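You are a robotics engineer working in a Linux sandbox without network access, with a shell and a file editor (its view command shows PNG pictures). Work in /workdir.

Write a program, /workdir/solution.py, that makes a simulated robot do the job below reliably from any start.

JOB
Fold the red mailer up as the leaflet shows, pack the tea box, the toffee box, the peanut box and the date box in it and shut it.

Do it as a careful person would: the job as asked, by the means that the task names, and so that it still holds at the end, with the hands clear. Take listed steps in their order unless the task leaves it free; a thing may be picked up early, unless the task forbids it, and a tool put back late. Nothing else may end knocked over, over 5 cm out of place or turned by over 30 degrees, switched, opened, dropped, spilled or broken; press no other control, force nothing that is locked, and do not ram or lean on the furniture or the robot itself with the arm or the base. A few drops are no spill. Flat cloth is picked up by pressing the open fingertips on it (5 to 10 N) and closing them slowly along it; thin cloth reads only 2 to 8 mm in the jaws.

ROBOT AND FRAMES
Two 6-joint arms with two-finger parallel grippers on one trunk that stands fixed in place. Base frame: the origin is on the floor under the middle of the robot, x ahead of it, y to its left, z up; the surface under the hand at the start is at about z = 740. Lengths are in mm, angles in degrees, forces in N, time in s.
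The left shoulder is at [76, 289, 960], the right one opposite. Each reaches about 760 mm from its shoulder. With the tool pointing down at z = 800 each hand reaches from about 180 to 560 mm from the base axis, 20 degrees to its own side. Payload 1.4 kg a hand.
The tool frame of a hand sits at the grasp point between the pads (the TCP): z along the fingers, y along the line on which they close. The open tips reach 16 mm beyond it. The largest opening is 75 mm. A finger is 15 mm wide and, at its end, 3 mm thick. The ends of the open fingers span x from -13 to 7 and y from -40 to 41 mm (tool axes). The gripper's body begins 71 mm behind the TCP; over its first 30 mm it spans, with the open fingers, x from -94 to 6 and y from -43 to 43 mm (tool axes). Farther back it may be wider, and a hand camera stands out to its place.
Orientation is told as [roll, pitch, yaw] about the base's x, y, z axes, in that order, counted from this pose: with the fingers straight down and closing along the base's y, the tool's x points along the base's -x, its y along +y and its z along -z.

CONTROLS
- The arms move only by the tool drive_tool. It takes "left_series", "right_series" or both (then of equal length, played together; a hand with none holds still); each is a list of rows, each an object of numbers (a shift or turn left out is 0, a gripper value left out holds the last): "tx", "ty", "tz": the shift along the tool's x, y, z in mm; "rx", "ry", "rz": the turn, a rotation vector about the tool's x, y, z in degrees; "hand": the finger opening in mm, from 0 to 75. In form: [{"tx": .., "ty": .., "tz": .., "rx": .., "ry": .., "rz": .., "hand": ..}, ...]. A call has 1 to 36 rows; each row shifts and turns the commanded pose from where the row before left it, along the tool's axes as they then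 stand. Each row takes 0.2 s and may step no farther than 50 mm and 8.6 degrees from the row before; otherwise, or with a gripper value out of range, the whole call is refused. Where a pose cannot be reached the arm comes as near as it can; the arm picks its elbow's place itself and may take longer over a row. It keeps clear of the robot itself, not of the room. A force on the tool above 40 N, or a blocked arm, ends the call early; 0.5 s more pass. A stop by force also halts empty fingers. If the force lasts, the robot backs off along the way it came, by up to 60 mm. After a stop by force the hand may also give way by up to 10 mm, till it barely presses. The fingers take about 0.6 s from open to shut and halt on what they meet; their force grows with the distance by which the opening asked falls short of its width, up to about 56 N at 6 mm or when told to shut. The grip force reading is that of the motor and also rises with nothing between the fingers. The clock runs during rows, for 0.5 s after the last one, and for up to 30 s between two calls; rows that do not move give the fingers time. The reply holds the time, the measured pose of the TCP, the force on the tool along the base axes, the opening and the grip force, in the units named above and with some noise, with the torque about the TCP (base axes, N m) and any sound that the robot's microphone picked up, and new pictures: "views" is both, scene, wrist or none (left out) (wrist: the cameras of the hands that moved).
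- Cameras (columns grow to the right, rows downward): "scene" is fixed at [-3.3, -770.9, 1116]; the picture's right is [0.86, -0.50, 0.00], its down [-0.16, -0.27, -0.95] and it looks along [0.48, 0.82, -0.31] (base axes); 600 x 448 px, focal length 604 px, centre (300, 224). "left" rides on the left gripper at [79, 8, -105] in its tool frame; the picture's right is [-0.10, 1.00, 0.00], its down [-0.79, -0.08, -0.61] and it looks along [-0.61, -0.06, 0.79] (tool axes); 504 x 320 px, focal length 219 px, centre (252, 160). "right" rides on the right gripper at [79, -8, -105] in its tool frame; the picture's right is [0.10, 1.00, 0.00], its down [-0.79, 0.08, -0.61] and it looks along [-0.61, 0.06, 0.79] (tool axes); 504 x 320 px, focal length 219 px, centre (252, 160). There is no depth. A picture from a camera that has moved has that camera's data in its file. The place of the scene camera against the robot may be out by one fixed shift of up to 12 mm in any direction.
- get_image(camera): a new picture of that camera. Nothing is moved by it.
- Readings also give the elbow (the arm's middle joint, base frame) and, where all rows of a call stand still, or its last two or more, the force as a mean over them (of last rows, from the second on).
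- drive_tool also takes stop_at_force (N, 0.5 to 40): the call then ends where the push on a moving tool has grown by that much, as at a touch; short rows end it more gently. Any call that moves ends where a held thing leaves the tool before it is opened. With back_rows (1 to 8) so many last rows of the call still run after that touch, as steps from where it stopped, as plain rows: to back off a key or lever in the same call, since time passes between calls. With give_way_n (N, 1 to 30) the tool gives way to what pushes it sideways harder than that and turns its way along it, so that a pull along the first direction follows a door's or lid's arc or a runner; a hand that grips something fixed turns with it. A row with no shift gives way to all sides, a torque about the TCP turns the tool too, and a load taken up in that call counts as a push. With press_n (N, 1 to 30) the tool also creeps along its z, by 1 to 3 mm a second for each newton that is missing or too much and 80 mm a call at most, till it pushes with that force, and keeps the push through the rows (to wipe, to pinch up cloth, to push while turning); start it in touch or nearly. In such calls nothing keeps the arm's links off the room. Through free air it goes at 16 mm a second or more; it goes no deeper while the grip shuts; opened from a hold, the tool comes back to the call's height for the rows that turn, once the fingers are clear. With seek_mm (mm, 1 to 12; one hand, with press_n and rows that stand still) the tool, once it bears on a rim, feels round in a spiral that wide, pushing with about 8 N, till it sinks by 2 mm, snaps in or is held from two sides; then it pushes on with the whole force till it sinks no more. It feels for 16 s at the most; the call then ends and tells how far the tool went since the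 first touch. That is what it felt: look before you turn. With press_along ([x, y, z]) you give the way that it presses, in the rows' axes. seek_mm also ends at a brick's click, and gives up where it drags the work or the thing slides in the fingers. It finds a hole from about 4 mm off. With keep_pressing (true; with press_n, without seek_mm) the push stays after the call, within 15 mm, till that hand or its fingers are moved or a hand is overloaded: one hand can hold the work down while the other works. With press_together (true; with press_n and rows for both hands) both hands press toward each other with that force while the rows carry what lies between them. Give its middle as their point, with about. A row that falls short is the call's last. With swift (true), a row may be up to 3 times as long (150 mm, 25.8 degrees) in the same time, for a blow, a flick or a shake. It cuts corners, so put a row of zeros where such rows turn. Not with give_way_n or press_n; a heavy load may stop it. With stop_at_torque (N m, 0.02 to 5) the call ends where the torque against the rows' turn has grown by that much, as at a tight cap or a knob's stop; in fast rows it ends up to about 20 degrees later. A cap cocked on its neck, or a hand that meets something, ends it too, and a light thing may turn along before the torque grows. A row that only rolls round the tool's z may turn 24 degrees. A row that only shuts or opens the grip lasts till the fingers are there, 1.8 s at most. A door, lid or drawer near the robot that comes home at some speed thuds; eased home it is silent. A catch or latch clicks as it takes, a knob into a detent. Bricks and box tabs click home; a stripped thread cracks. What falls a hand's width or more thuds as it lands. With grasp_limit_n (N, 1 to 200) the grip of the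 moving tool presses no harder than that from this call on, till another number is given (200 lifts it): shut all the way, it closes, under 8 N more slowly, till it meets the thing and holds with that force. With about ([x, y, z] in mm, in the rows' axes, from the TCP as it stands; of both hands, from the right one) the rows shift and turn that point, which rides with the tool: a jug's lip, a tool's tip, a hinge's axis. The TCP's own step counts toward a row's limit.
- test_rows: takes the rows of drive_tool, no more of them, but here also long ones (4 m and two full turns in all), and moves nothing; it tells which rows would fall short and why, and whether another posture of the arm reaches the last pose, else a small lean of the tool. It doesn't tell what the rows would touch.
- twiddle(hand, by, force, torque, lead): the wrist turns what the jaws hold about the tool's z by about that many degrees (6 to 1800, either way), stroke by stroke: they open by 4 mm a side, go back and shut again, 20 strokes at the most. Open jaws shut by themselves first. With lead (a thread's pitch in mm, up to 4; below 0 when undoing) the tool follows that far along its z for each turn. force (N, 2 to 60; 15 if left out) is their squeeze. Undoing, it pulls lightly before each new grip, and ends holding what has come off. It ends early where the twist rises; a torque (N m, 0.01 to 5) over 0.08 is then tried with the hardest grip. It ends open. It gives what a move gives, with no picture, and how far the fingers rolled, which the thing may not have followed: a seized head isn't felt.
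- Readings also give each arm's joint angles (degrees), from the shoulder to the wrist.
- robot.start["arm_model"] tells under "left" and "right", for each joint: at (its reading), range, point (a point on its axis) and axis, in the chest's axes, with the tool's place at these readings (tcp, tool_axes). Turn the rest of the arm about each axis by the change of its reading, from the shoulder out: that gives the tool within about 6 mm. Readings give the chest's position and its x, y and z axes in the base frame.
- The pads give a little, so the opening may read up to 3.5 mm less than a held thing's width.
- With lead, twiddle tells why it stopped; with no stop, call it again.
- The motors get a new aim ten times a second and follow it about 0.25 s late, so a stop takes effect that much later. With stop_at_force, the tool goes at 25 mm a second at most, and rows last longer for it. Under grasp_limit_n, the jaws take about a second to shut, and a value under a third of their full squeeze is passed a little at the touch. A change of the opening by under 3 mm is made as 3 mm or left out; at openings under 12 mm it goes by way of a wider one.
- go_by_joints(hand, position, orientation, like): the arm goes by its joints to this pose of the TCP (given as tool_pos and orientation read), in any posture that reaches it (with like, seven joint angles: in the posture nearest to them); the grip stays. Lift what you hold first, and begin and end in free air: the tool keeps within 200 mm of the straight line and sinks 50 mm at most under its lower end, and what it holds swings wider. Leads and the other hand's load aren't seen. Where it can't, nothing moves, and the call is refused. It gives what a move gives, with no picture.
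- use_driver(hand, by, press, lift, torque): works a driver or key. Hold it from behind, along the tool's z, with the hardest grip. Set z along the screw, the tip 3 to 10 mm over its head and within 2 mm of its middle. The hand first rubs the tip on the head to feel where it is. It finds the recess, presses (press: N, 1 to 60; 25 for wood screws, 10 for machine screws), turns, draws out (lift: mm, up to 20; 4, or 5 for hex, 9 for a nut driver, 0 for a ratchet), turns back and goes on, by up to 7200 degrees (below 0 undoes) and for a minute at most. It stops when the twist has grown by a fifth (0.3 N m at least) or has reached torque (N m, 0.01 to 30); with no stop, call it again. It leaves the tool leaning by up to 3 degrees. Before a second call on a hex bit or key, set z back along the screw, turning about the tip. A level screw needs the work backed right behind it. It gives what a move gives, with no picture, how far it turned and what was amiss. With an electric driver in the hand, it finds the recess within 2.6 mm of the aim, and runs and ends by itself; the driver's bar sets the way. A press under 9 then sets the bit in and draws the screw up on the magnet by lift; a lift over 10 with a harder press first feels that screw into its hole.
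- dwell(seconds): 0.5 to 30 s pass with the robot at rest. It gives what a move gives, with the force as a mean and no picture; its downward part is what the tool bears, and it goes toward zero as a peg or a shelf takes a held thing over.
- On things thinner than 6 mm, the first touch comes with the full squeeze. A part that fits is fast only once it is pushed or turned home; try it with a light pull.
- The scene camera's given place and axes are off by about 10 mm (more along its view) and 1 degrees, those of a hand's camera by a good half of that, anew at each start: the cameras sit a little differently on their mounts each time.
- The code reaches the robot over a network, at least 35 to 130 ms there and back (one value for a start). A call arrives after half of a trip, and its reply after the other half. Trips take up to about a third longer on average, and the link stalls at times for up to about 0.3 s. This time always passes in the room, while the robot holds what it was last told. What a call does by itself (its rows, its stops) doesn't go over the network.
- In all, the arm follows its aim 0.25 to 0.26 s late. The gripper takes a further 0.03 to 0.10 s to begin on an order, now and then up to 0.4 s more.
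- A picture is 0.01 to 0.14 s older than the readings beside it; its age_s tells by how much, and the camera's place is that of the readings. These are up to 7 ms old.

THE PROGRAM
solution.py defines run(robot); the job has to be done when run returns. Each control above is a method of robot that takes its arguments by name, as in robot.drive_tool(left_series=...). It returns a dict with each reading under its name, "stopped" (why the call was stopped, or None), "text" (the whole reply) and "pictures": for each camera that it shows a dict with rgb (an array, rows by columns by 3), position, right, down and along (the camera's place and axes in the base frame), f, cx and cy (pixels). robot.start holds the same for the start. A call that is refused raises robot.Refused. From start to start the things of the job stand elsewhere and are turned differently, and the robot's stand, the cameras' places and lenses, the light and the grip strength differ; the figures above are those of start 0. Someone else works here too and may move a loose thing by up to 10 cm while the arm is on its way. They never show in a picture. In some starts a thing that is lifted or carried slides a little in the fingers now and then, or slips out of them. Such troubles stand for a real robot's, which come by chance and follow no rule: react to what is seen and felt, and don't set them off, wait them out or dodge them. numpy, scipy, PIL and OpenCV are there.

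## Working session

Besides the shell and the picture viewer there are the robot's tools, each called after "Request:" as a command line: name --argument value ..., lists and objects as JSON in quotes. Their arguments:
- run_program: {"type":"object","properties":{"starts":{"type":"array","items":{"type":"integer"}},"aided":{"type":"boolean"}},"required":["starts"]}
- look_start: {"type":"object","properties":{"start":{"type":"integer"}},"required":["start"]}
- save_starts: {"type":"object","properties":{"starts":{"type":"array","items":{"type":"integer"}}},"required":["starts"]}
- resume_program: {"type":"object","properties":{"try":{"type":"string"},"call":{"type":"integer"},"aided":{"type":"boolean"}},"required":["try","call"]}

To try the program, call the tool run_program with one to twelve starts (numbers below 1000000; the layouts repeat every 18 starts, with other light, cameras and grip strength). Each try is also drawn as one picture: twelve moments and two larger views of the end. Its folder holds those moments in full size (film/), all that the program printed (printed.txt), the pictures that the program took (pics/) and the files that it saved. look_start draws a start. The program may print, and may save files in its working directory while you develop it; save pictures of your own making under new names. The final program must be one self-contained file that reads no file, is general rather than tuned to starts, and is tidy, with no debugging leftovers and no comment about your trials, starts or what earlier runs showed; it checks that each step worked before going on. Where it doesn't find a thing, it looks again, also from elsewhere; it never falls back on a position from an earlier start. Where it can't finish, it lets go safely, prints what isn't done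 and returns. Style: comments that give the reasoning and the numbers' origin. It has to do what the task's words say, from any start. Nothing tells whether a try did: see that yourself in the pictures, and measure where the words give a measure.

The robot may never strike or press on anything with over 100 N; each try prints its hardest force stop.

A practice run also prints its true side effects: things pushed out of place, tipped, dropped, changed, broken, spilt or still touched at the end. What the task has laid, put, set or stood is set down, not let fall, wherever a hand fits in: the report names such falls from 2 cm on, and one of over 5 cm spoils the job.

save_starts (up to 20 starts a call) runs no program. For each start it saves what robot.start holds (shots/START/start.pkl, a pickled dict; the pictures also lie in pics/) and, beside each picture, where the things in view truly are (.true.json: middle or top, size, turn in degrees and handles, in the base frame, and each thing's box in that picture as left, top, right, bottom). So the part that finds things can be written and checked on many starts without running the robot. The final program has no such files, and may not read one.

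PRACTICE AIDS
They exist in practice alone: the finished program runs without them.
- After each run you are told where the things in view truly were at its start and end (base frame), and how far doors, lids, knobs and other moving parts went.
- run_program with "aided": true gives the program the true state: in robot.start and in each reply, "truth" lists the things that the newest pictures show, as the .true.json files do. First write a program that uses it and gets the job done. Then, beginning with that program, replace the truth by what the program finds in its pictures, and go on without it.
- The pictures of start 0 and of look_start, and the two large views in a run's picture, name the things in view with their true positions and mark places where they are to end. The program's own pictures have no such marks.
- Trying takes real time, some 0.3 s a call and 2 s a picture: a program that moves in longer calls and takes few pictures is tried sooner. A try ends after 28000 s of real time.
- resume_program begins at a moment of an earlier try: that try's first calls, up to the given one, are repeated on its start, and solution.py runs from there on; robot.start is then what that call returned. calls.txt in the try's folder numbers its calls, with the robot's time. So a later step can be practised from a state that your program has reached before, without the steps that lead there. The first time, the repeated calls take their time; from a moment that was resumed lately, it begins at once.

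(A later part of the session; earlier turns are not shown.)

```bash
cd /workdir; ls runs | tail -12; cat runs/052_start18/out.txt; cat runs/052_start18/printed.txt | tail -20; cat dev/hook.py; cat s
```

```text
049_start17
049_start4
050_start1
051_start1
052_start18
052_start20
052_start21
052_start24
052_start26
052_start29
052_start30
052_start33
EXC PicklingError("Can't pickle <class '<run_path>.Thing'>: import of module '<run_path>' failed") ['run:1565', '_achieve:1668']
== end #0 t0 cpu0


# ===================== development hook =====================
import sys as _sys, pickle as _pk, traceback as _tb, time as _time, copy as _copy
np.set_printoptions(precision=1, suppress=True, linewidth=200)
_N = {'front wall': 'front', 'back wall': 'back', 'lid': 'lid', 'tuck flap': 'tuck'}
for _s in SIGN:
    _N.update({f'{_s} front ear': f'{_s} front ear', f'{_s} back ear': f'{_s} back ear', f'{_s} outer wall': f'{_s} outer', f'{_s} wall top': f'{_s} ridge', f'{_s} inner wall': f'{_s} inner', f'{_s} lid wing': f'{_s} wing'})
def _ab(n): return n[:3].upper() if ' ' not in n else ''.join(w[0] for w in n.split()).upper()
def _v(a, d=0): return '(' + ','.join(f'{x:.{d}f}' for x in a) + ')'
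def _state(job):
    b = job.bench
    return _copy.deepcopy(dict(job={k: v for k, v in job.__dict__.items() if k not in ('bench', 'mailer', 'packer', 'left', 'right', 'rig')},
        bench={k: v for k, v in b.__dict__.items() if k not in ('rig', 'mailer', 'boxes')}, rig={k: v for k, v in b.rig.__dict__.items() if k != 'robot'},
        packer=job.packer and {k: v for k, v in job.packer.__dict__.items() if k not in ('bench', 'rig', 'mailer', 'boxes')},
        things=[{k: v for k, v in t.__dict__.items() if k not in ('chart', 'rim', 'rim_plate', 'rim_way', 'spots', 'spot_plate', 'plates', 'moves', 'colour', 'thickness')} for t in (b.mailer, *b.boxes)]))
def _load(job, s):
    b = job.bench; s = _copy.deepcopy(s); job.__dict__.update(s['job']); b.__dict__.update(s['bench'])
    for h, a in s['rig'].pop('arms').items(): b.rig.arms[h].__dict__.update(a.__dict__)
    b.rig.__dict__.update(s['rig'])
    for t, d in zip((b.mailer, *b.boxes), s['things']): t.__dict__.update(d)
    if s['packer']: job.packer = Packer(b); job.packer.__dict__.update(s['packer'])
def _enc(o):
    if isinstance(o, (Arm, Way)): return {'__c': type(o).__name__, **_enc(o.__dict__)}
    if isinstance(o, dict): return {k: _enc(v) for k, v in o.items() if not callable(v)}
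    if isinstance(o, list): return [_enc(v) for v in o]
    return o
def _dec(o):
    if isinstance(o, dict):
        d = {k: _dec(v) for k, v in o.items()}
        if '__c' in d: x = object.__new__(globals()[d.pop('__c')]); x.__dict__.update(d); return x
        return d
    return [_dec(v) for v in o] if isinstance(o, list) else o
class _Spy:
    def __init__(s, robot):
        s.robot, s.start, s.Refused, s.n, s.T, s.A, s.shown, s.pics, s.age = robot, robot.start, robot.Refused, 0, {}, {}, {}, [], {}
        s.note(robot.start)
    def note(s, r):
        T = {t['name'].replace('red mailer ', ''): t for t in r.get('truth') or []}; s.T.update(T); s.clock = r.get('clock') or s.__dict__.get('clock', 0)
        for k, t in T.items():
            if k in _N: s.A[_N[k]] = t['now']; s.age[_N[k]] = s.n
        m = T.get('red mailer')
        if m:
            for key, sg, kids in (('back', 1, ('lid', 'left back ear', 'right back ear')), ('front', -1, ('left front ear', 'right front ear'))):
                P = [np.array(T[k]['pivot']) - m['centre'] for k in kids if k in T]
                if key + ' wall' not in T and P: p = P[0] if key == 'back' and 'lid' in T else np.mean(P, 0); s.A[key] = atan2(p[2], sg * (p @ heading(m['yaw'] + 90)) - 51.5); s.age[key] = s.n
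    def pose(s, name='red mailer'):
        m = s.T.get(name)
        return vec(*m['centre'][:2], wrap(m['yaw'] + 90)) if m else vec(0, 0, 0)
    def __getattr__(s, name):
        def f(**kw):
            s.n += 1; r = getattr(s.robot, name)(**kw); s.note(r)
            for k, p in (r.get('pictures') or {}).items(): s.pics.append((k, p))
            return r
        return f
def _where():
    return [f'{f.name}:{f.lineno}' for f in _tb.extract_stack() if f.name not in ('move', '_move', '<genexpr>', 'call', '_call', '_where', 'dwell', 'both', '_look', '_seen', '<lambda>')][-1]
_C = {}
_call0, _look0, _seen0, _ach0, _survey0, _run0 = Rig.call, Bench.look, Packer.seen, Job.achieve, Bench.survey, run
def _call(self, control, **kw):
    r = _call0(self, control, **kw); spy, B = self.robot, inverse(_C['job'].mailer.base); out = ''
    for h, arm in self.arms.items():
        if h + '_series' in kw:
            w = arm.way(arm.motors, arm.goal.tip); s = SIGN[h]; W = 1 / (FRICTION_LAG * STIFFNESS)
            J = np.array([np.cross(l[:3, :3] @ a, w.place - l[:3, 3]) for l, a in zip(arm.links(arm.motors), (-s * Z, Y, Y, Y, -s * X, -s * Z))])
            F = np.linalg.lstsq(J * W[:, None], (arm.aim - arm.motors) * STIFFNESS * W, rcond=None)[0]
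            out += f' {h[0]}{_v(carry(B, w.place), FINE)}F{_v(B[:3, :3] @ F, FINE)}o{arm.opening:.0f}'
    now = {_ab(k): round(v) for k, v in spy.A.items()}; now['M'] = _v(spy.pose()); now['tilt'] = spy.T.get('red mailer', {}).get('tilt', 0)
    ch = {k: v for k, v in now.items() if (v != spy.shown.get(k) if k == 'M' else abs(v - spy.shown.get(k, 0)) > 1)}; spy.shown.update(ch)
    print(f'  .{spy.n}', _where() + out, *[f'{k}={v}' for k, v in sorted(ch.items())], r.get('heard') or '', r['stopped'] or '')
    return r
def _keep(kind, before, args):
    spy = _C['spy']
    pics = [(k, {**p, 'rgb': cv2.imencode('.png', np.ascontiguousarray(p['rgb']), [cv2.IMWRITE_PNG_COMPRESSION, 1])[1]}) for k, p in spy.pics]; spy.pics = []
    with open('looks.pkl', 'ab') as f: _pk.dump(dict(kind=kind, n=spy.n, state=_enc(before), pics=pics, T=spy.T, A=spy.A, age=spy.age, args=args, step=_C.get('step')), f)
def _look(self, *a, **kw):
    spy, before, unsure, t = self.rig.robot, _state(_C['job']), list(self.unsure), _time.process_time(); spy.pics = []
    try: return _look0(self, *a, **kw)
    finally:
        A = self.mailer.angles; fresh = {k for k in A if spy.age.get(k, -9) > spy.n - 4}
        print(f' look {spy.n} {_v(self.mailer.pose)} d{_v(wrap(self.mailer.pose - spy.pose() - getattr(self, "gauge", 0)))} s{self.support:.2f}', *[f'{_ab(k)}={A[k]:.0f}/{spy.A.get(k, 0):.0f}{"" if k in fresh else "?"}' for k in A if k in unsure or (k in fresh and abs(A[k] - spy.A[k]) > 8)], f'{_time.process_time() - t:.1f}s')
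        _keep('look', before, (a, kw))
        if CHEAT: A.update({k: v for k, v in spy.A.items() if k in fresh or (k in unsure and 'ridge' not in k and spy.age[k] > spy.n - 12)})
def _seen(self, box, pictures, reach, *a, **kw):
    spy, before = self.rig.robot, _state(_C['job']); r = _seen0(self, box, pictures, reach, *a, **kw); d = box.pose - spy.pose(box.name) - self.bench.gauge; d[2] = wrap(d[2], 180); t = spy.T.get(box.name, {})
    print(f'  seen {spy.n} {box.name[:3]} {r} {_v(box.pose)} d{_v(d)} z{t.get("centre", [0] * 3)[2] - 749:.0f} {t.get("tilt") or ""}'); _keep('seen', before, (box.name, reach)); return r
def _survey(self, *a):
    before = _state(_C['job'])
    try: return _survey0(self, *a)
    finally:
        self.gauge = wrap(self.mailer.pose - self.rig.robot.pose()); print(f' survey {_v(self.mailer.pose)} gauge{_v(self.gauge)} misfit {getattr(self, "misfit", 0):.2f}'); _keep('survey', before, ())
class _Stop(BaseException): pass
def _achieve(self, what, *a):
    spy = _C['spy']; _C['job'] = self; _C['step'] = what
    if _C.get('resume'):
        if _C['resume'][0] != what: return
        _, spy.n, s = _C.pop('resume'); _load(self, _dec(s))
    _C['marks'].append((what, spy.n, _enc(_state(self)))); _pk.dump(_C['marks'], open('marks.pkl', 'wb'))
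    print(f'== {what} #{spy.n} t{spy.clock:.0f}')
    if STOP and STOP in what: raise _Stop
    return _ach0(self, what, *a)
_move0 = Rig.move
def _move(self, paths=None, grips=None, *a, wait=0, **kw):
    if not (SPLIT and paths and any(w in _where() for w in SPLIT.split(','))): return _move0(self, paths, grips, *a, wait=wait, **kw)
    n = max(map(len, paths.values()))
    for i in range(n): _move0(self, {h: [p[min(i, len(p) - 1)]] for h, p in paths.items()}, grips, *a, wait=wait * (i == n - 1), **kw)
Rig.move = _move
Rig.call, Bench.look, Packer.seen, Job.achieve, Bench.survey = _call, _look, _seen, _achieve, _survey
if EXTRA: exec(EXTRA)
def run(robot):
    old = _sys.stdout; _sys.stdout = open('out.txt', 'w', buffering=1); _C.update(spy=_Spy(robot), marks=[])
    if RESUME: _C['resume'] = [m for m in _pk.load(open(f'/workdir/runs/{RESUME[0]}/marks.pkl', 'rb')) if RESUME[1] in m[0]][0]
    if RESUME: _C['spy'].start = _pk.load(open('/workdir/shots/0/start.pkl', 'rb'))
    try: _run0(_C['spy'])
    except _Stop: pass
    except Exception as e: print('EXC', repr(e), [f'{f.name}:{f.lineno}' for f in _tb.extract_tb(e.__traceback__)[1:]])
    finally: print(f'== end #{_C["spy"].n} t{_C["spy"].clock:.0f} cpu{_time.process_time():.0f}'); _sys.stdout = old
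#!/usr/bin/env python3
"""s [run] [-b] [-l]: compact summary of a multi-start run"""
import sys,glob,re
D=sorted(glob.glob('/workdir/runs/*')); n=sys.argv[1] if len(sys.argv)>1 and sys.argv[1][0]!='-' else D[-1].split('/')[-1][:3]
for d in D:
    if not d.split('/')[-1].startswith(n): continue
    out='#'+d.split('_start')[-1]; last={}; said=set()
    for l in open(d+'/out.txt'):
        l=l.rstrip()
        if l.startswith('  .'):
            k=l.split()[0]
            if re.search('thud|crack',l): out+=f' [{k} thud]'
            continue
        if l.startswith('  seen'):
            w=l.split(); e=max(abs(int(x)) for x in w[5][2:-1].split(','))
            if '-b' in sys.argv or (w[3]=='True' and e>11) or len(w)>7: out+=' ['+' '.join(w[1:4]+w[5:])+']'
            continue
        if l.startswith('== end'): out+=' '+l[3:]; continue
        if l.startswith('=='): w=l.split(); out+=('\n'+''.join(x[0] for x in w[1:-2])+w[-2] if '-l' in sys.argv else ' |'); continue
        if l.startswith(' look'):
            w=l.split(); bad=float(w[4][1:])<.7 or max(abs(int(x)) for x in w[3][2:-1].split(','))>3
            if bad: out+=f' L{w[1]}{w[3]}{w[4]}'
            elif len(w)==6: out+='.'
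            for a,e,t,q in re.findall(r'(\w+)=(-?\d+)/(-?\d+)(\??)',l):
                if abs(int(e)-int(t))>(12 if a[-1] in 'ERI' else 7): out+=f' {a}{e}/{t}{q}'
                elif abs(int(t)-last.get(a,0))>10 and a not in('LR','RR','LO','RO'): out+=f' {a}{t}'
                last[a]=int(t)
            continue
        if l.startswith(' survey'): out+=' m'+l.split()[-1]; continue
        l=re.sub(r'Not done.*|Trying to [^:]*: |Looking for the [^:]*: ','',l)[:130]; out+=f' [{k} {l if l not in said else "~"}]'; said.add(l)
    print(out)
```

```bash
cd /workdir; sed -i "s/'moves', 'colour', 'thickness')/'moves', 'colour', 'thickness', 'screen', 'outlines')/" dev/hook.py; sed -i "s/last={}; said=set()/last={}; said=set(); k=''/" s; cat src/7_job.py src/6_folds.py
```

```text
# --------------------------------------------------------------------------------------------------------- the job

class Job:
    """The steps in the leaflet's order. Each is repeated until the cameras show that it is done."""

    def __init__(self, robot):
        self.bench = Bench(robot)
        self.mailer, self.packer, self.calibrated = self.bench.mailer, None, False
        self.left, self.right = Side(self.bench, 'left'), Side(self.bench, 'right')

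    def survey(self):
        self.bench.rig.find_commands()
        pictures = self.bench.survey(TOUR[2::2])
        packer = Packer(self.bench)
        for box in packer.boxes:
            packer.find(box, pictures)
        self.packer = packer

    def calibrate(self):
        self.bench.survey(TOUR)
        self.calibrated = True

    def in_place(self):
        return all(abs(self.mailer.pose[:2] - WORK_POSE[:2]) < (12, 20)) and abs(wrap(self.mailer.pose[2])) < 6

    def with_box(self, action, boxes):
        """Do something with the nearest of these boxes; if that goes wrong, find it anew."""
        box = min(boxes, key=lambda box: box.pose[0])
        try:
            action(box)
        except Setback as setback:
            print(f'Looking for the {box.name} again: {setback}')
            self.bench.withdraw()
            self.packer.find(box)

    def steps(self):
        """(what, action, test that it is done, most tries)"""
        left, right, boxes = self.left, self.right, self.bench.boxes

        def fold(action, side):
            return lambda: (action(side), self.bench.look())

        def in_the_way():
            return [box for box in boxes if self.packer.in_the_way(box)]

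        def loose():
            return [box for box in boxes if not box.lift]

        def ears_in(side):
            return lambda: min(side.angle('front ear'), side.angle('back ear')) > 70

        def locked(side):
            return lambda: side.angle('outer') > 84 and side.angle('ridge') + side.angle('inner') > 165

        def past(side, name, angle):
            return lambda: side.angle(name) > angle

        return [
            ('find the mailer and the boxes', self.survey, lambda: self.packer, 3),
            ('make room', lambda: self.with_box(self.packer.set_aside, in_the_way()), lambda: not in_the_way(), 12),
            ('lay the blank straight', fold(Bench.slide_blank, self.bench), self.in_place, 8),
            ('calibrate the arms', self.calibrate, lambda: self.calibrated, 3),
            ('lift the back wall', fold(lift_back, right), past(right, 'back', 30), 4),
            ('lift the front wall', fold(lift_front, right), past(right, 'front', 28), 3),
            ('stand the back wall up', fold(crease_back, right), past(right, 'back', 78), 3),
            ('stand the front wall up', fold(crease_front, right), past(right, 'front', 78), 3),
            ('fold the right ears in', fold(fold_ears, right), ears_in(right), 3),
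            ('fold the left ears in', fold(fold_ears, left), ears_in(left), 3),
            ('roll and lock the left wall', fold(fold_side, left), locked(left), 1),
            ('roll and lock the right wall', fold(fold_side, right), locked(right), 1),
            ('pack the four boxes', lambda: self.with_box(self.packer.pack, loose()), lambda: not loose(), 12),
            ('fold the tuck in', fold(crease_tuck, right), past(right, 'tuck', 35), 3),
            ('fold the right wing in', fold(crease_wing, right), past(right, 'wing', 80), 3),
            ('fold the left wing in', fold(crease_wing, left), past(left, 'wing', 80), 3),
            ('shut the lid', fold(shut_lid, left), past(left, 'lid', 86), 1)]

    def achieve(self, what, action, done, tries):
        for _ in range(tries):
            if done():
                return
            try:
                action()
            except Setback as setback:
                print(f'Trying to {what}: {setback}')
                self.bench.withdraw()
                if self.packer:
                    self.bench.look()
        if not done():
            raise GiveUp(f"it didn't work in {tries} tries")


def run(robot):
    job = Job(robot)
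    steps = job.steps()
    for number, step in enumerate(steps):
        try:
            job.achieve(*step)
        except (GiveUp, Setback) as reason:
            print(f'Giving up: {reason}. Not done: ' + '; '.join(what for what, *_ in steps[number:]) + '.')
            return
    print('The mailer is folded, packed and shut.')
# ------------------------------------------------------------------------------------------------------- the folds
# A crease is elastic for some 15 degrees, then yields at about 0.22 N m for 180 mm of its length, and springs back to
# about 0.6 x (the greatest angle - 20). So whatever is to stand square is first bent to some 150 degrees. The hands'
# leans are those that keep gripper, camera and wrist clear of the card, of the table and of each other.

class Hinge:
    """A crease through `point`; its plate reaches `outward` and folds toward `inward`."""

    def __init__(self, point, outward, inward=Z):
        self.point, self.outward, self.inward = vec(*point), outward, inward

    def turn(self, angle):
        return turn(np.cross(self.outward, self.inward) * angle)

    def at(self, angle, radius, y=0, behind=1.5):
        """A point `radius` from the crease and `behind` the middle of the card."""
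        return self.point + self.turn(angle) @ (self.outward * radius - self.inward * behind) + y * Y

    def force(self, angle, folding, edgewise=0):
        return self.turn(angle) @ (folding * self.inward - edgewise * self.outward)


FRONT, BACK, LID = Hinge((-51.5, 0, 1.5), -X), Hinge((51.5, 0, 1.5), X), Hinge((51.5, 0, 62.4), Z, -X)
WALL, LID_DEPTH = 60.3, 99.6
BESIDE = Way((-20, -195, 110), leaning(-10, -30, -130))         # from here a hand gets at all of its own side
ON_SIDE_WALL = Way((-8, 154, 3), pointing(heading(-103) * sin(28) - Z * cos(28), heading(-103)))


def press(side, spot, opening=0, **meanwhile):
    """The holding hand presses the card on the table. Returns its waypoint for a given sideways force."""
    def holding(x=0, y=0):
        return spot.by(force=(x, y, -22))                       # friction from this outweighs the folding forces

    side.move(hold=[spot.by(z=100), spot.by(z=40), spot.by(z=10)], hold_grip=opening, **meanwhile)
    side.move(hold=[spot.by(z=-3), holding()], mm=10)
    return holding


def pinch(side, y, z, **meanwhile):
    """The holding hand pinches the upright front wall and pushes it down. Returns its waypoint as press does."""
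    spot = Way((-51.5, y, z), leaning(0, 42, 90))

    def holding(x=0, y=0):
        return spot.by(force=(x, y, -16))

    side.move(hold=[spot.by(0, 130, 110), spot.by(0, 60, 80), spot.by(0, 25, 42), spot], hold_grip=36, **meanwhile)
    shut_on_card(side, side.other)
    side.move(hold=holding())
    return holding


def unpinch(side, holding):
    spot = holding().by()
    side.move(hold=spot)
    side.move(hold_grip=30, wait=2)
    side.move(hold=[spot.by(0, 30, 45), spot.by(0, 130, 90)])
    side.bench.both(HOME)


def lift_back(side):
    """No finger gets under flat card, so a pad pushed against an edge lifts it by friction. The edge of the lid's wing
    is far enough from the back crease for that to take under 2 N. A first lift leaves a gap, and the second goes with
    the finger under the card."""
    inward, push = heading(160.4), heading(155)                 # square to that edge; a little toward the holding finger
    low, high = turn(6 * heading(70.4)) @ reaching(70.4, 42), reaching(90, 45)
    edge = Way((196, -105, 0), low, tip=(7, -25 * np.sign(low[:, 1] @ inward), 16))
    short, spot = edge.by(*(-8 * inward)), Way((8, 20, 3), leaning(-17, 8, 90))
    holding = press(side, spot, work=[edge.by(-80, -80, 130), edge.by(0, -20, 60), short.by(z=30)], grip=50)
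    side.move([short.by(z=8), short.by(z=2), short.by(z=-5)], mm=8)
    off = side.tip() * Z
    side.move([short.by(*off, force=inward - 3 * Z), edge.by(*off, force=4 * inward - 3 * Z)], mm=5)
    off += np.clip((side.tip() - edge.place) @ inward, -2, 3) * inward

    def at(angle, edgewise=7, under=0, folding=1.7):
        late = np.interp(angle, (25, 70), (0, 1))
        place = BACK.at(angle, 144.5 - 19.5 * late * bool(under), -105) - under * (1 - late) * Z
        axes = low @ turn(turn_vector(low.T @ high) * np.clip((angle - 10) / 85, 0, 1))
        return Way(off + place, axes, BACK.turn(angle) @ (edgewise * push + folding * min(1, angle / 10) * Z), edge.tip)

    side.move(edge.by(*off, force=7 * push - 2.5 * Z), holding(*(-3 * push[:2])), mm=6)
    side.move([at(angle) for angle in (5, 15, 25, 34)], mm=14, wait=8)
    side.move([at(25), at(18), at(14).by(), at(14).by(*(-12 * inward))], holding(), mm=20)
    side.move([edge.by(*(off - 12 * inward + 3 * Z)), edge.by(*(off + 3 * Z), force=5 * push)], mm=10)
    side.move([at(angle, np.interp(angle, (25, 70), (5, 0)), 14) for angle in (10, 25, 35, 45, 60, 75, 86, 97)], mm=12)
    side.rig.dwell(5)
    free = at(45, 0, 1, 0)
    side.move([at(80, 0, 1), at(60, 0, 1, 0), free, free.by(0, -60, 20)], mm=25)
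    side.expect(back=(46, 0, 75))
    side.move(free.by(-20, -110, 40), [spot, spot.by(z=5), spot.by(-10, 10, 60), spot.by(-10, 60, 90)], mm=25)
    side.bench.both(HOME)


def shut_on_card(side, hand, squeeze=25):
    side.rig.move(grips={hand: 0}, grasp_limit_n=squeeze, wait=4)
    if not 1 < side.rig.arms[hand].opening < 8:
        raise Setback("the card isn't between the fingers")


def lift_front(side):
    """Pressing the raised lid flat rocks the blank's front into the air, where the jaws take the front wall.
    Carried to the work pose and brought down upright, it folds against the table."""
    def on_lid(angle, radius=105):
        return Way(BACK.at(angle, radius, 30, -1.5), leaning(-20, 25, 90))

    def gripping(angle, rock=0):
        """Flatter than 62 degrees the hand would meet the trunk; shutting jaws bend the wall by the difference."""
        place = carry(about(BACK.point, rock * Y), FRONT.at(angle, 36, -45, 0))
        return Way(place, FRONT.turn(max(angle + rock, 62) - 90) @ leaning(0, -40, -90))

    back = side.angle('back')
    start, end = gripping(side.angle('front'), back), gripping(72)
    short = start.by(*(-50 * start.axes[:, 2]))
    side.move(short.by(y=-30, z=20), [on_lid(back).by(-80, 80, 80), on_lid(back + 14, 120)], grip=60, hold_grip=0)
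    side.move(hold=[on_lid(angle, 105 + angle / 4) for angle in np.linspace(back, 0, 5)] + [on_lid(0).by(force=-4 * Z)], mm=12)
    side.move([short, start], mm=20)
    shut_on_card(side, side.hand, 35)
    side.move(hold=[on_lid(0), on_lid(0).by(z=30), on_lid(0).by(-40, 160, 130)], mm=24)
    side.mailer.pose = WORK_POSE
    side.move([gripping(62 - back, back), gripping(45, 22), gripping(64, 5)], mm=12)
    side.move([gripping(angle).by(force=-4 * Z) for angle in (72, 83, 94)], degrees=4)
    side.rig.dwell(2)
    side.move(end.by(force=-2 * Z))
    side.move(end, grip=60, wait=3)
    side.expect(front=(45, 0, 75))
    side.move(end.by(*(-55 * end.axes[:, 2])), mm=20)
    side.bench.both(HOME)


def under_front(angle, edgewise=0, folding=0):
    """The shut fingers' side against the raised front wall's edge."""
    return Way(FRONT.at(angle, WALL, -55) + (-4, 0, -19), leaning(-10, -30, -90), FRONT.force(angle, folding, edgewise))


def leave_side_wall(side):
    side.move(BESIDE, [ON_SIDE_WALL, ON_SIDE_WALL.by(z=5), ON_SIDE_WALL.by(0, 20, 80)], mm=30)
    side.bench.both(HOME)


def crease_back(side):
    """Fold the back wall far over the floor, pushing on the lid just above the wall, so that it comes back upright."""
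    def axes(angle):
        share = np.clip((angle - 60) / 80, 0, 1)
        return leaning(-5 + 10 * share, -40 + 20 * share, -82 - 30 * share)

    def at(angle, folding=2, inboard=None, drag=0):
        inboard = np.clip((angle - 100) / 35, 0, 1) if inboard is None else inboard
        return Way(BACK.at(angle, 122 - 42 * inboard, -102 + 36 * inboard, 4), axes(angle),
                   BACK.force(angle, folding, drag) + drag * Y)

    def at_edge(angle, edgewise=3):
        return Way(BACK.at(angle, 148, -102) + (2, 0, -20), axes(angle), BACK.force(angle, 1.5, edgewise))

    now = min(side.angle('back'), 66)
    start = at_edge(now)
    press(side, ON_SIDE_WALL, 60, work=[start.by(-30, -110, 70), start.by(18, -45, 25), start.by(18)], grip=0)
    side.move([start.by(force=-2 * X), at_edge(max(now, 60)), at_edge(72, 2), at(90), at(102)], mm=14)
    side.move([at(angle, 2.5, drag=2) for angle in (115, 128, 138)], mm=9)
    side.move([at(148, 5), at(156, 7), at(158, 9)], mm=5)
    side.rig.dwell(5)
    free = at(72, 0, 0)
    side.move([at(140), at(120, 1, .8, -1), at(100, .5, .3, -.5), at(88, 0, 0), free, free.by(0, -80, 20)], mm=20)
    side.expect(back=(86, 30, 110), lid=(8, -5, 30))
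    leave_side_wall(side)


def crease_front(side):
    """Fold the front wall far over the floor, so that it comes back upright."""
    def at(angle, folding):
        share = np.clip((angle - 90) / 60, 0, 1)
        return Way(FRONT.at(angle, 47, -55, 4), leaning(-10 + 2 * share, -30 + 15 * share, -90 - 10 * share),
                   FRONT.force(angle, folding))

    now = min(side.angle('front'), 70)
    start = under_front(now)
    press(side, ON_SIDE_WALL, 60, work=[start.by(20, -110, 80), start.by(-14, -20, 35), start.by(-14)], grip=0)
    side.move([start.by(force=X), under_front(max(now, 65), 1, 2), under_front(80, 1, 3.5)], mm=12)
    side.move([at(angle, 4.5) for angle in (100, 115, 130)], mm=9)
    side.move([at(145, 8), at(155, 11), at(158, 14)], mm=5)
    side.rig.dwell(5)
    side.move([at(140, 4), at(120, 2), at(100, 1), at(72, 0), at(72, 0).by(-5, -60, 40)], mm=20)
    side.expect(front=(86, 20, 110))
    leave_side_wall(side)


def fold_ear(side, front):
    """Sweep an ear round to 150 degrees, low down, where the wall that bears it is stiff."""
    hinge = Hinge((FRONT if front else BACK).at(82, 11.5, -90, 0), -Y, X if front else -X)
    leans = (((-22, -11, 10), (-35, -46, -42), (-85, -76, -80)) if front
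             else ((2, -24, -43), (-43, -38, -46), (-195, -203, -214)))

    def at(angle, folding=1.8, behind=6):
        return Way(hinge.at(angle, 36, behind=behind), leaning(*(np.interp(angle, (0, 70, 150), lean) for lean in leans)),
                   hinge.force(angle, folding))

    start = at(0, 0, 24)
    side.move([BESIDE, start.by(0, -50, 45), start.by(0, -35, 5), start], grip=0)
    side.move([at(angle) for angle in (0, 20, 40, 60, 80, 100, 120, 135, 150)], mm=7)
    side.rig.dwell(3)
    side.move([at(130, 1), at(110, .5), at(90, 0), at(70, 0), at(70, 0).by(0, -40, 30)], mm=10)
    side.expect(**{'front_ear' if front else 'back_ear': (87, -20, 125)})


def straighten_walls(side):
    """Folding the ears leans their walls outward: push them upright again."""
    def front(angle, folding=0):
        return Way(FRONT.at(angle, 48, -70, 5), leaning(-10, -30, -90), FRONT.force(angle, folding))

    def back(angle, folding=0):
        return Way(BACK.at(angle, 122, -102, 4), leaning(0, -38, -90), BACK.force(angle, folding))

    side.move([front(50).by(0, -80, 20), front(50), front(70), front(92, 1)], mm=20, grip=0)
    side.move([front(70), front(55), front(55).by(0, -110, 30)], mm=15)
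    side.move([back(56).by(-60, -80), back(56).by(0, -70, 10), back(56).by(0, -40), back(56)])
    side.move([back(72), back(94, 1)], mm=20)
    side.move([back(78), back(66), back(66).by(0, -80, 10)], mm=15)
    side.expect(front=(86, 60, 105), back=(87, 60, 105), lid=(2, -10, 20))


def fold_ears(side):
    press(side, ON_SIDE_WALL, 60, work=BESIDE, grip=0)
    for name in ('back ear', 'front ear'):
        if side.angle(name) < 70:
            fold_ear(side, name == 'front ear')
    straighten_walls(side)
    leave_side_wall(side)


def on_inner_wall(outer, ridge, inner, radius, x, behind):
    """A point of the right inner wall for these hinge angles, and the directions along that wall and into it."""
    def along(angle):
        return vec(0, -cos(angle), sin(angle))

    total = outer + ridge + inner
    top = vec(x, -93.25, 1.5) + 61.15 * along(outer) + 6.7 * along(outer + ridge)
    return top + radius * along(total) - behind * along(total + 90), along(total), along(total + 90)


def fold_side(side):
    """Raise the outer wall, roll the inner wall over the ears and lock its tab in the floor. To begin with, the holding
    hand tilts the mailer, so that the fingers get under the side's edge."""
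    def at(outer, ridge, inner, radius, opening, folding, lean_y=-3, under=0, lean_x=-35, pull=0):
        """The finger nearer the tray's middle works the inner wall: by its back till that is level, then by its pad."""
        place, along, into = on_inner_wall(outer, ridge, inner, radius, -8, 2.5)
        axes = leaning(lean_x, lean_y, 180)
        return Way(place + under * axes[:, 2], axes, folding * into + pull * along,
                   (7, opening / 2 + 2.5 * (ridge + inner < 90), 16))

    gap = at(0, 5, 15, 57, 0, 0, -45, 16, -20)
    other_is_up = side.mailer.angles[side.other + ' outer'] > 45
    holding = pinch(side, *((36, 36) if other_is_up else (46, 34)), work=[BESIDE.by(y=-30), gap.by(0, -30, 30)], grip=0)
    side.move([gap.by(0, -30, 15), gap.by(0, -28)], [holding().by(), holding().by().carried(about(93 * Y, -6 * X, 5 * Z))], mm=10)
    side.move(gap.by(0, 5), mm=15)
    side.move(gap.by(0, 3, force=Y), [holding().by(), holding()], mm=8)
    side.move([at(10, 8, 20, 57, 0, 1, -45, 16, -20), at(25, 10, 26, 50, 0, 1, -42, 16, -22),
               at(45, 12, 28, 30, 0, 1.2, -30, 0, -26), at(70, 12, 28, 18, 0, 1.5, -18, 0, -30),
               at(90, 12, 28, 14, 0, 2, -8)], mm=11)
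    side.move(at(91, 16, 30, 14, 46, 2), grip=46, wait=3)       # the other finger goes outside the outer wall
    for ridge, inner, radius, opening, folding, lean, pull in (
            (30, 35, 22, 46, 3, -3, 1.5), (50, 38, 22, 46, 3, -3, 2), (70, 40, 22, 46, 3, -3, 2), (90, 40, 22, 46, 3, -3, 3),
            (100, 47, 26, 40, 3, 0, 3), (97, 60, 36, 34, 2, 3, 3), (96, 65, 46, 32, 1.8, 5, 3), (96, 65, 42, 32, 1.8, 5, -1)):
        side.move(at(90, ridge, inner, radius, opening, folding, lean, pull=pull), grip=opening, mm=6, grasp_limit_n=20)
    clicks = side.rig.clicks
    shut = at(90, 70, 110, 42, 10, 0, 5)
    side.move(shut, grip=0, wait=5, mm=2)
    for lean in (9, 13, 17):                                    # rocking the shut jaws shears the inner wall down
        side.move(at(90, 70, 110, 42, 10, 0, lean, pull=8), wait=2)
    side.move(grip=0, grasp_limit_n=6, wait=4)
    side.move(at(90, 90, 90, 42, 30, 0, 10), grip=30, wait=3)
    side.move([shut.by(-35, -8, 60)], mm=20)
    side.expect(outer=(90, 0, 93), ridge=(84, 0, 96), inner=(96, 0, 120))
    side.mailer.angles.update({'front': 90, 'back': 89, side.plate('front ear'): 90, side.plate('back ear'): 90})
    side.move(Way((-40, -190, 120), leaning(-20, -20, -150)), grasp_limit_n=25)
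    unpinch(side, holding)
    if side.rig.clicks == clicks:
        raise Setback(f"the {side.hand} wall's tab didn't click")


def crease_tuck(side):
    """Grip the tuck from the side and turn it over, with the lid leaning back so that only this crease yields."""
    def at(angle, lid=0, push=0):
        hinge = Hinge(LID.at(lid, LID_DEPTH, behind=0), Z, -X)
        return Way(hinge.at(angle + lid, 30, -52, 0), hinge.turn(angle + lid) @ reaching(90, 60), push * X)

    start = at(side.angle('tuck'), side.angle('lid') + side.angle('back') - 90)
    holding = pinch(side, 36, 36, work=[start.by(-20, -140, 30), start.by(0, -90, 30), start.by(0, -45, 25), start], grip=40)
    shut_on_card(side, side.hand, 35)
    for angle, lid in ((25, 0), (50, -6), (80, -18), (110, -34)):
        side.move([at(angle - 12, lid * .75, 3), at(angle, lid, 3.5)], degrees=5, mm=8)
    side.rig.dwell(2)
    side.move([at(80, -15, 1), at(52)], mm=10)
    side.move(grip=30, wait=2)
    side.move([at(52).by(-20, -50, 16), at(52).by(-20, -130, 16)])
    side.expect(lid=(-4, -30, 30), tuck=(52, -10, 90))
    unpinch(side, holding)


def crease_wing(side):
    """Sweep the wing round with one finger, then squeeze it flat on the lid between both."""
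    axes = reaching(90, 75)

    def at(angle, opening, folding=0, behind=2.5):
        hinge = Hinge((51.5 - 3.3 * folding * max(0, cos(angle)), -82, 110), -Y, -X)    # the lid gives 3.3 mm per N
        return Way(hinge.at(angle, 40, behind=behind), axes, hinge.force(angle, folding),
                   (2, -np.sign(axes[0, 1]) * (opening / 2 + 2.5 * (angle < 80)), 16))

    start, outside = at(0, 0, behind=20), Way((0, -220, 150), leaning(-5, -40, -90))
    holding = pinch(side, 36, 36, work=[outside, start.by(0, -60, 10), start], grip=0)
    side.move([at(angle, 0, 3.5) for angle in (0, 12, 25, 40, 55)], mm=6)
    side.move(at(70, 62, 3), grip=62, wait=3)
    for angle, opening in ((90, 62), (110, 60), (130, 52), (145, 42)):
        side.move(at(angle, opening, 3), grip=opening, mm=6, grasp_limit_n=15)
    side.move(at(172, 8), grip=0, wait=10, mm=3)
    squeezed = side.rig.arms[side.hand].opening
    side.move(at(130, 50), grip=50, mm=5)
    side.move([at(110, 62), at(95, 62), at(80, 62), at(80, 62).by(y=-50)], grip=62, mm=8)
    side.expect(lid=(-3, -30, 30), wing=(91, 60, 130) if 4.5 < squeezed < 14 else (20, -10, 110), tuck=(50, 20, 80))
    side.move(outside)
    unpinch(side, holding)


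def shut_lid(side):
    """Bend the tuck under with one finger, straddle lid and tuck, and swing them down so that the tuck enters behind
    the front wall. The wings, square to the lid, slide in along the side walls."""
    def at(lid, tuck, tilt, opening, force=(0, 0, 0)):
        """With a tuck angle the front finger is placed on the tuck, without one the rear finger on the lid."""
        axes = turn(-tilt * Y) @ leaning(0, -42, -90)
        front = -np.sign(axes[0, 1]) * opening / 2
        if tuck is None:
            return Way(LID.at(lid, 67), axes, force, (7, -front, 16))
        return Way(Hinge(LID.at(lid, LID_DEPTH, behind=0), Z, -X).at(lid + tuck, 39), axes, force, (7, front, 16))

    start = at(side.angle('lid') + side.angle('back') - 90, side.angle('tuck'), 0, 60)
    side.move([start.by(0, -130, 25), start.by(6, -70, 20), start.by(6, 0, 16), start], HOME.by(y=-40).mirrored(), grip=60)
    for lid, tuck, tilt, opening, force in ((6, 65, 0, 60, (0, 0, -4)), (8, 85, 0, 60, (.3, 0, -4)),
                                            (8, 102, -5, 56, (.7, 0, -4.5)), (10, 120, -10, 50, (1, 0, -4.5))):
        side.move(at(lid, tuck, tilt, opening, force), grip=opening, mm=6, grasp_limit_n=20)
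    side.move(at(12, None, -8, 38, -4.5 * Z), grip=38, mm=4, wait=3)
    for lid in (22, 32, 42, 50, 56):
        side.move(at(lid, None, lid - 20, 38, (-.3, 0, np.interp(lid, (20, 50), (-4.5, -3.2)))), mm=6)
    for lid, tilt, opening, push in ((63, 32, 38, 3), (70, 22, 38, 3), (77, 14, 50, 4), (85, 14, 56, 5),
                                     (90, 14, 56, 8), (90, 14, 56, 14)):
        side.move(at(lid, None, tilt, opening, -push * Z), grip=opening, mm=4)
    end = at(90, None, 14, 56)
    side.move([end, end.by(z=10)], mm=4)
    side.move([end.by(z=60), end.by(0, -120, 100)])
    side.mailer.angles['tuck'] = 90
    side.expect(lid=(90, -10, 94), tuck=(90, 30, 110))
    side.bench.both(HOME)
```

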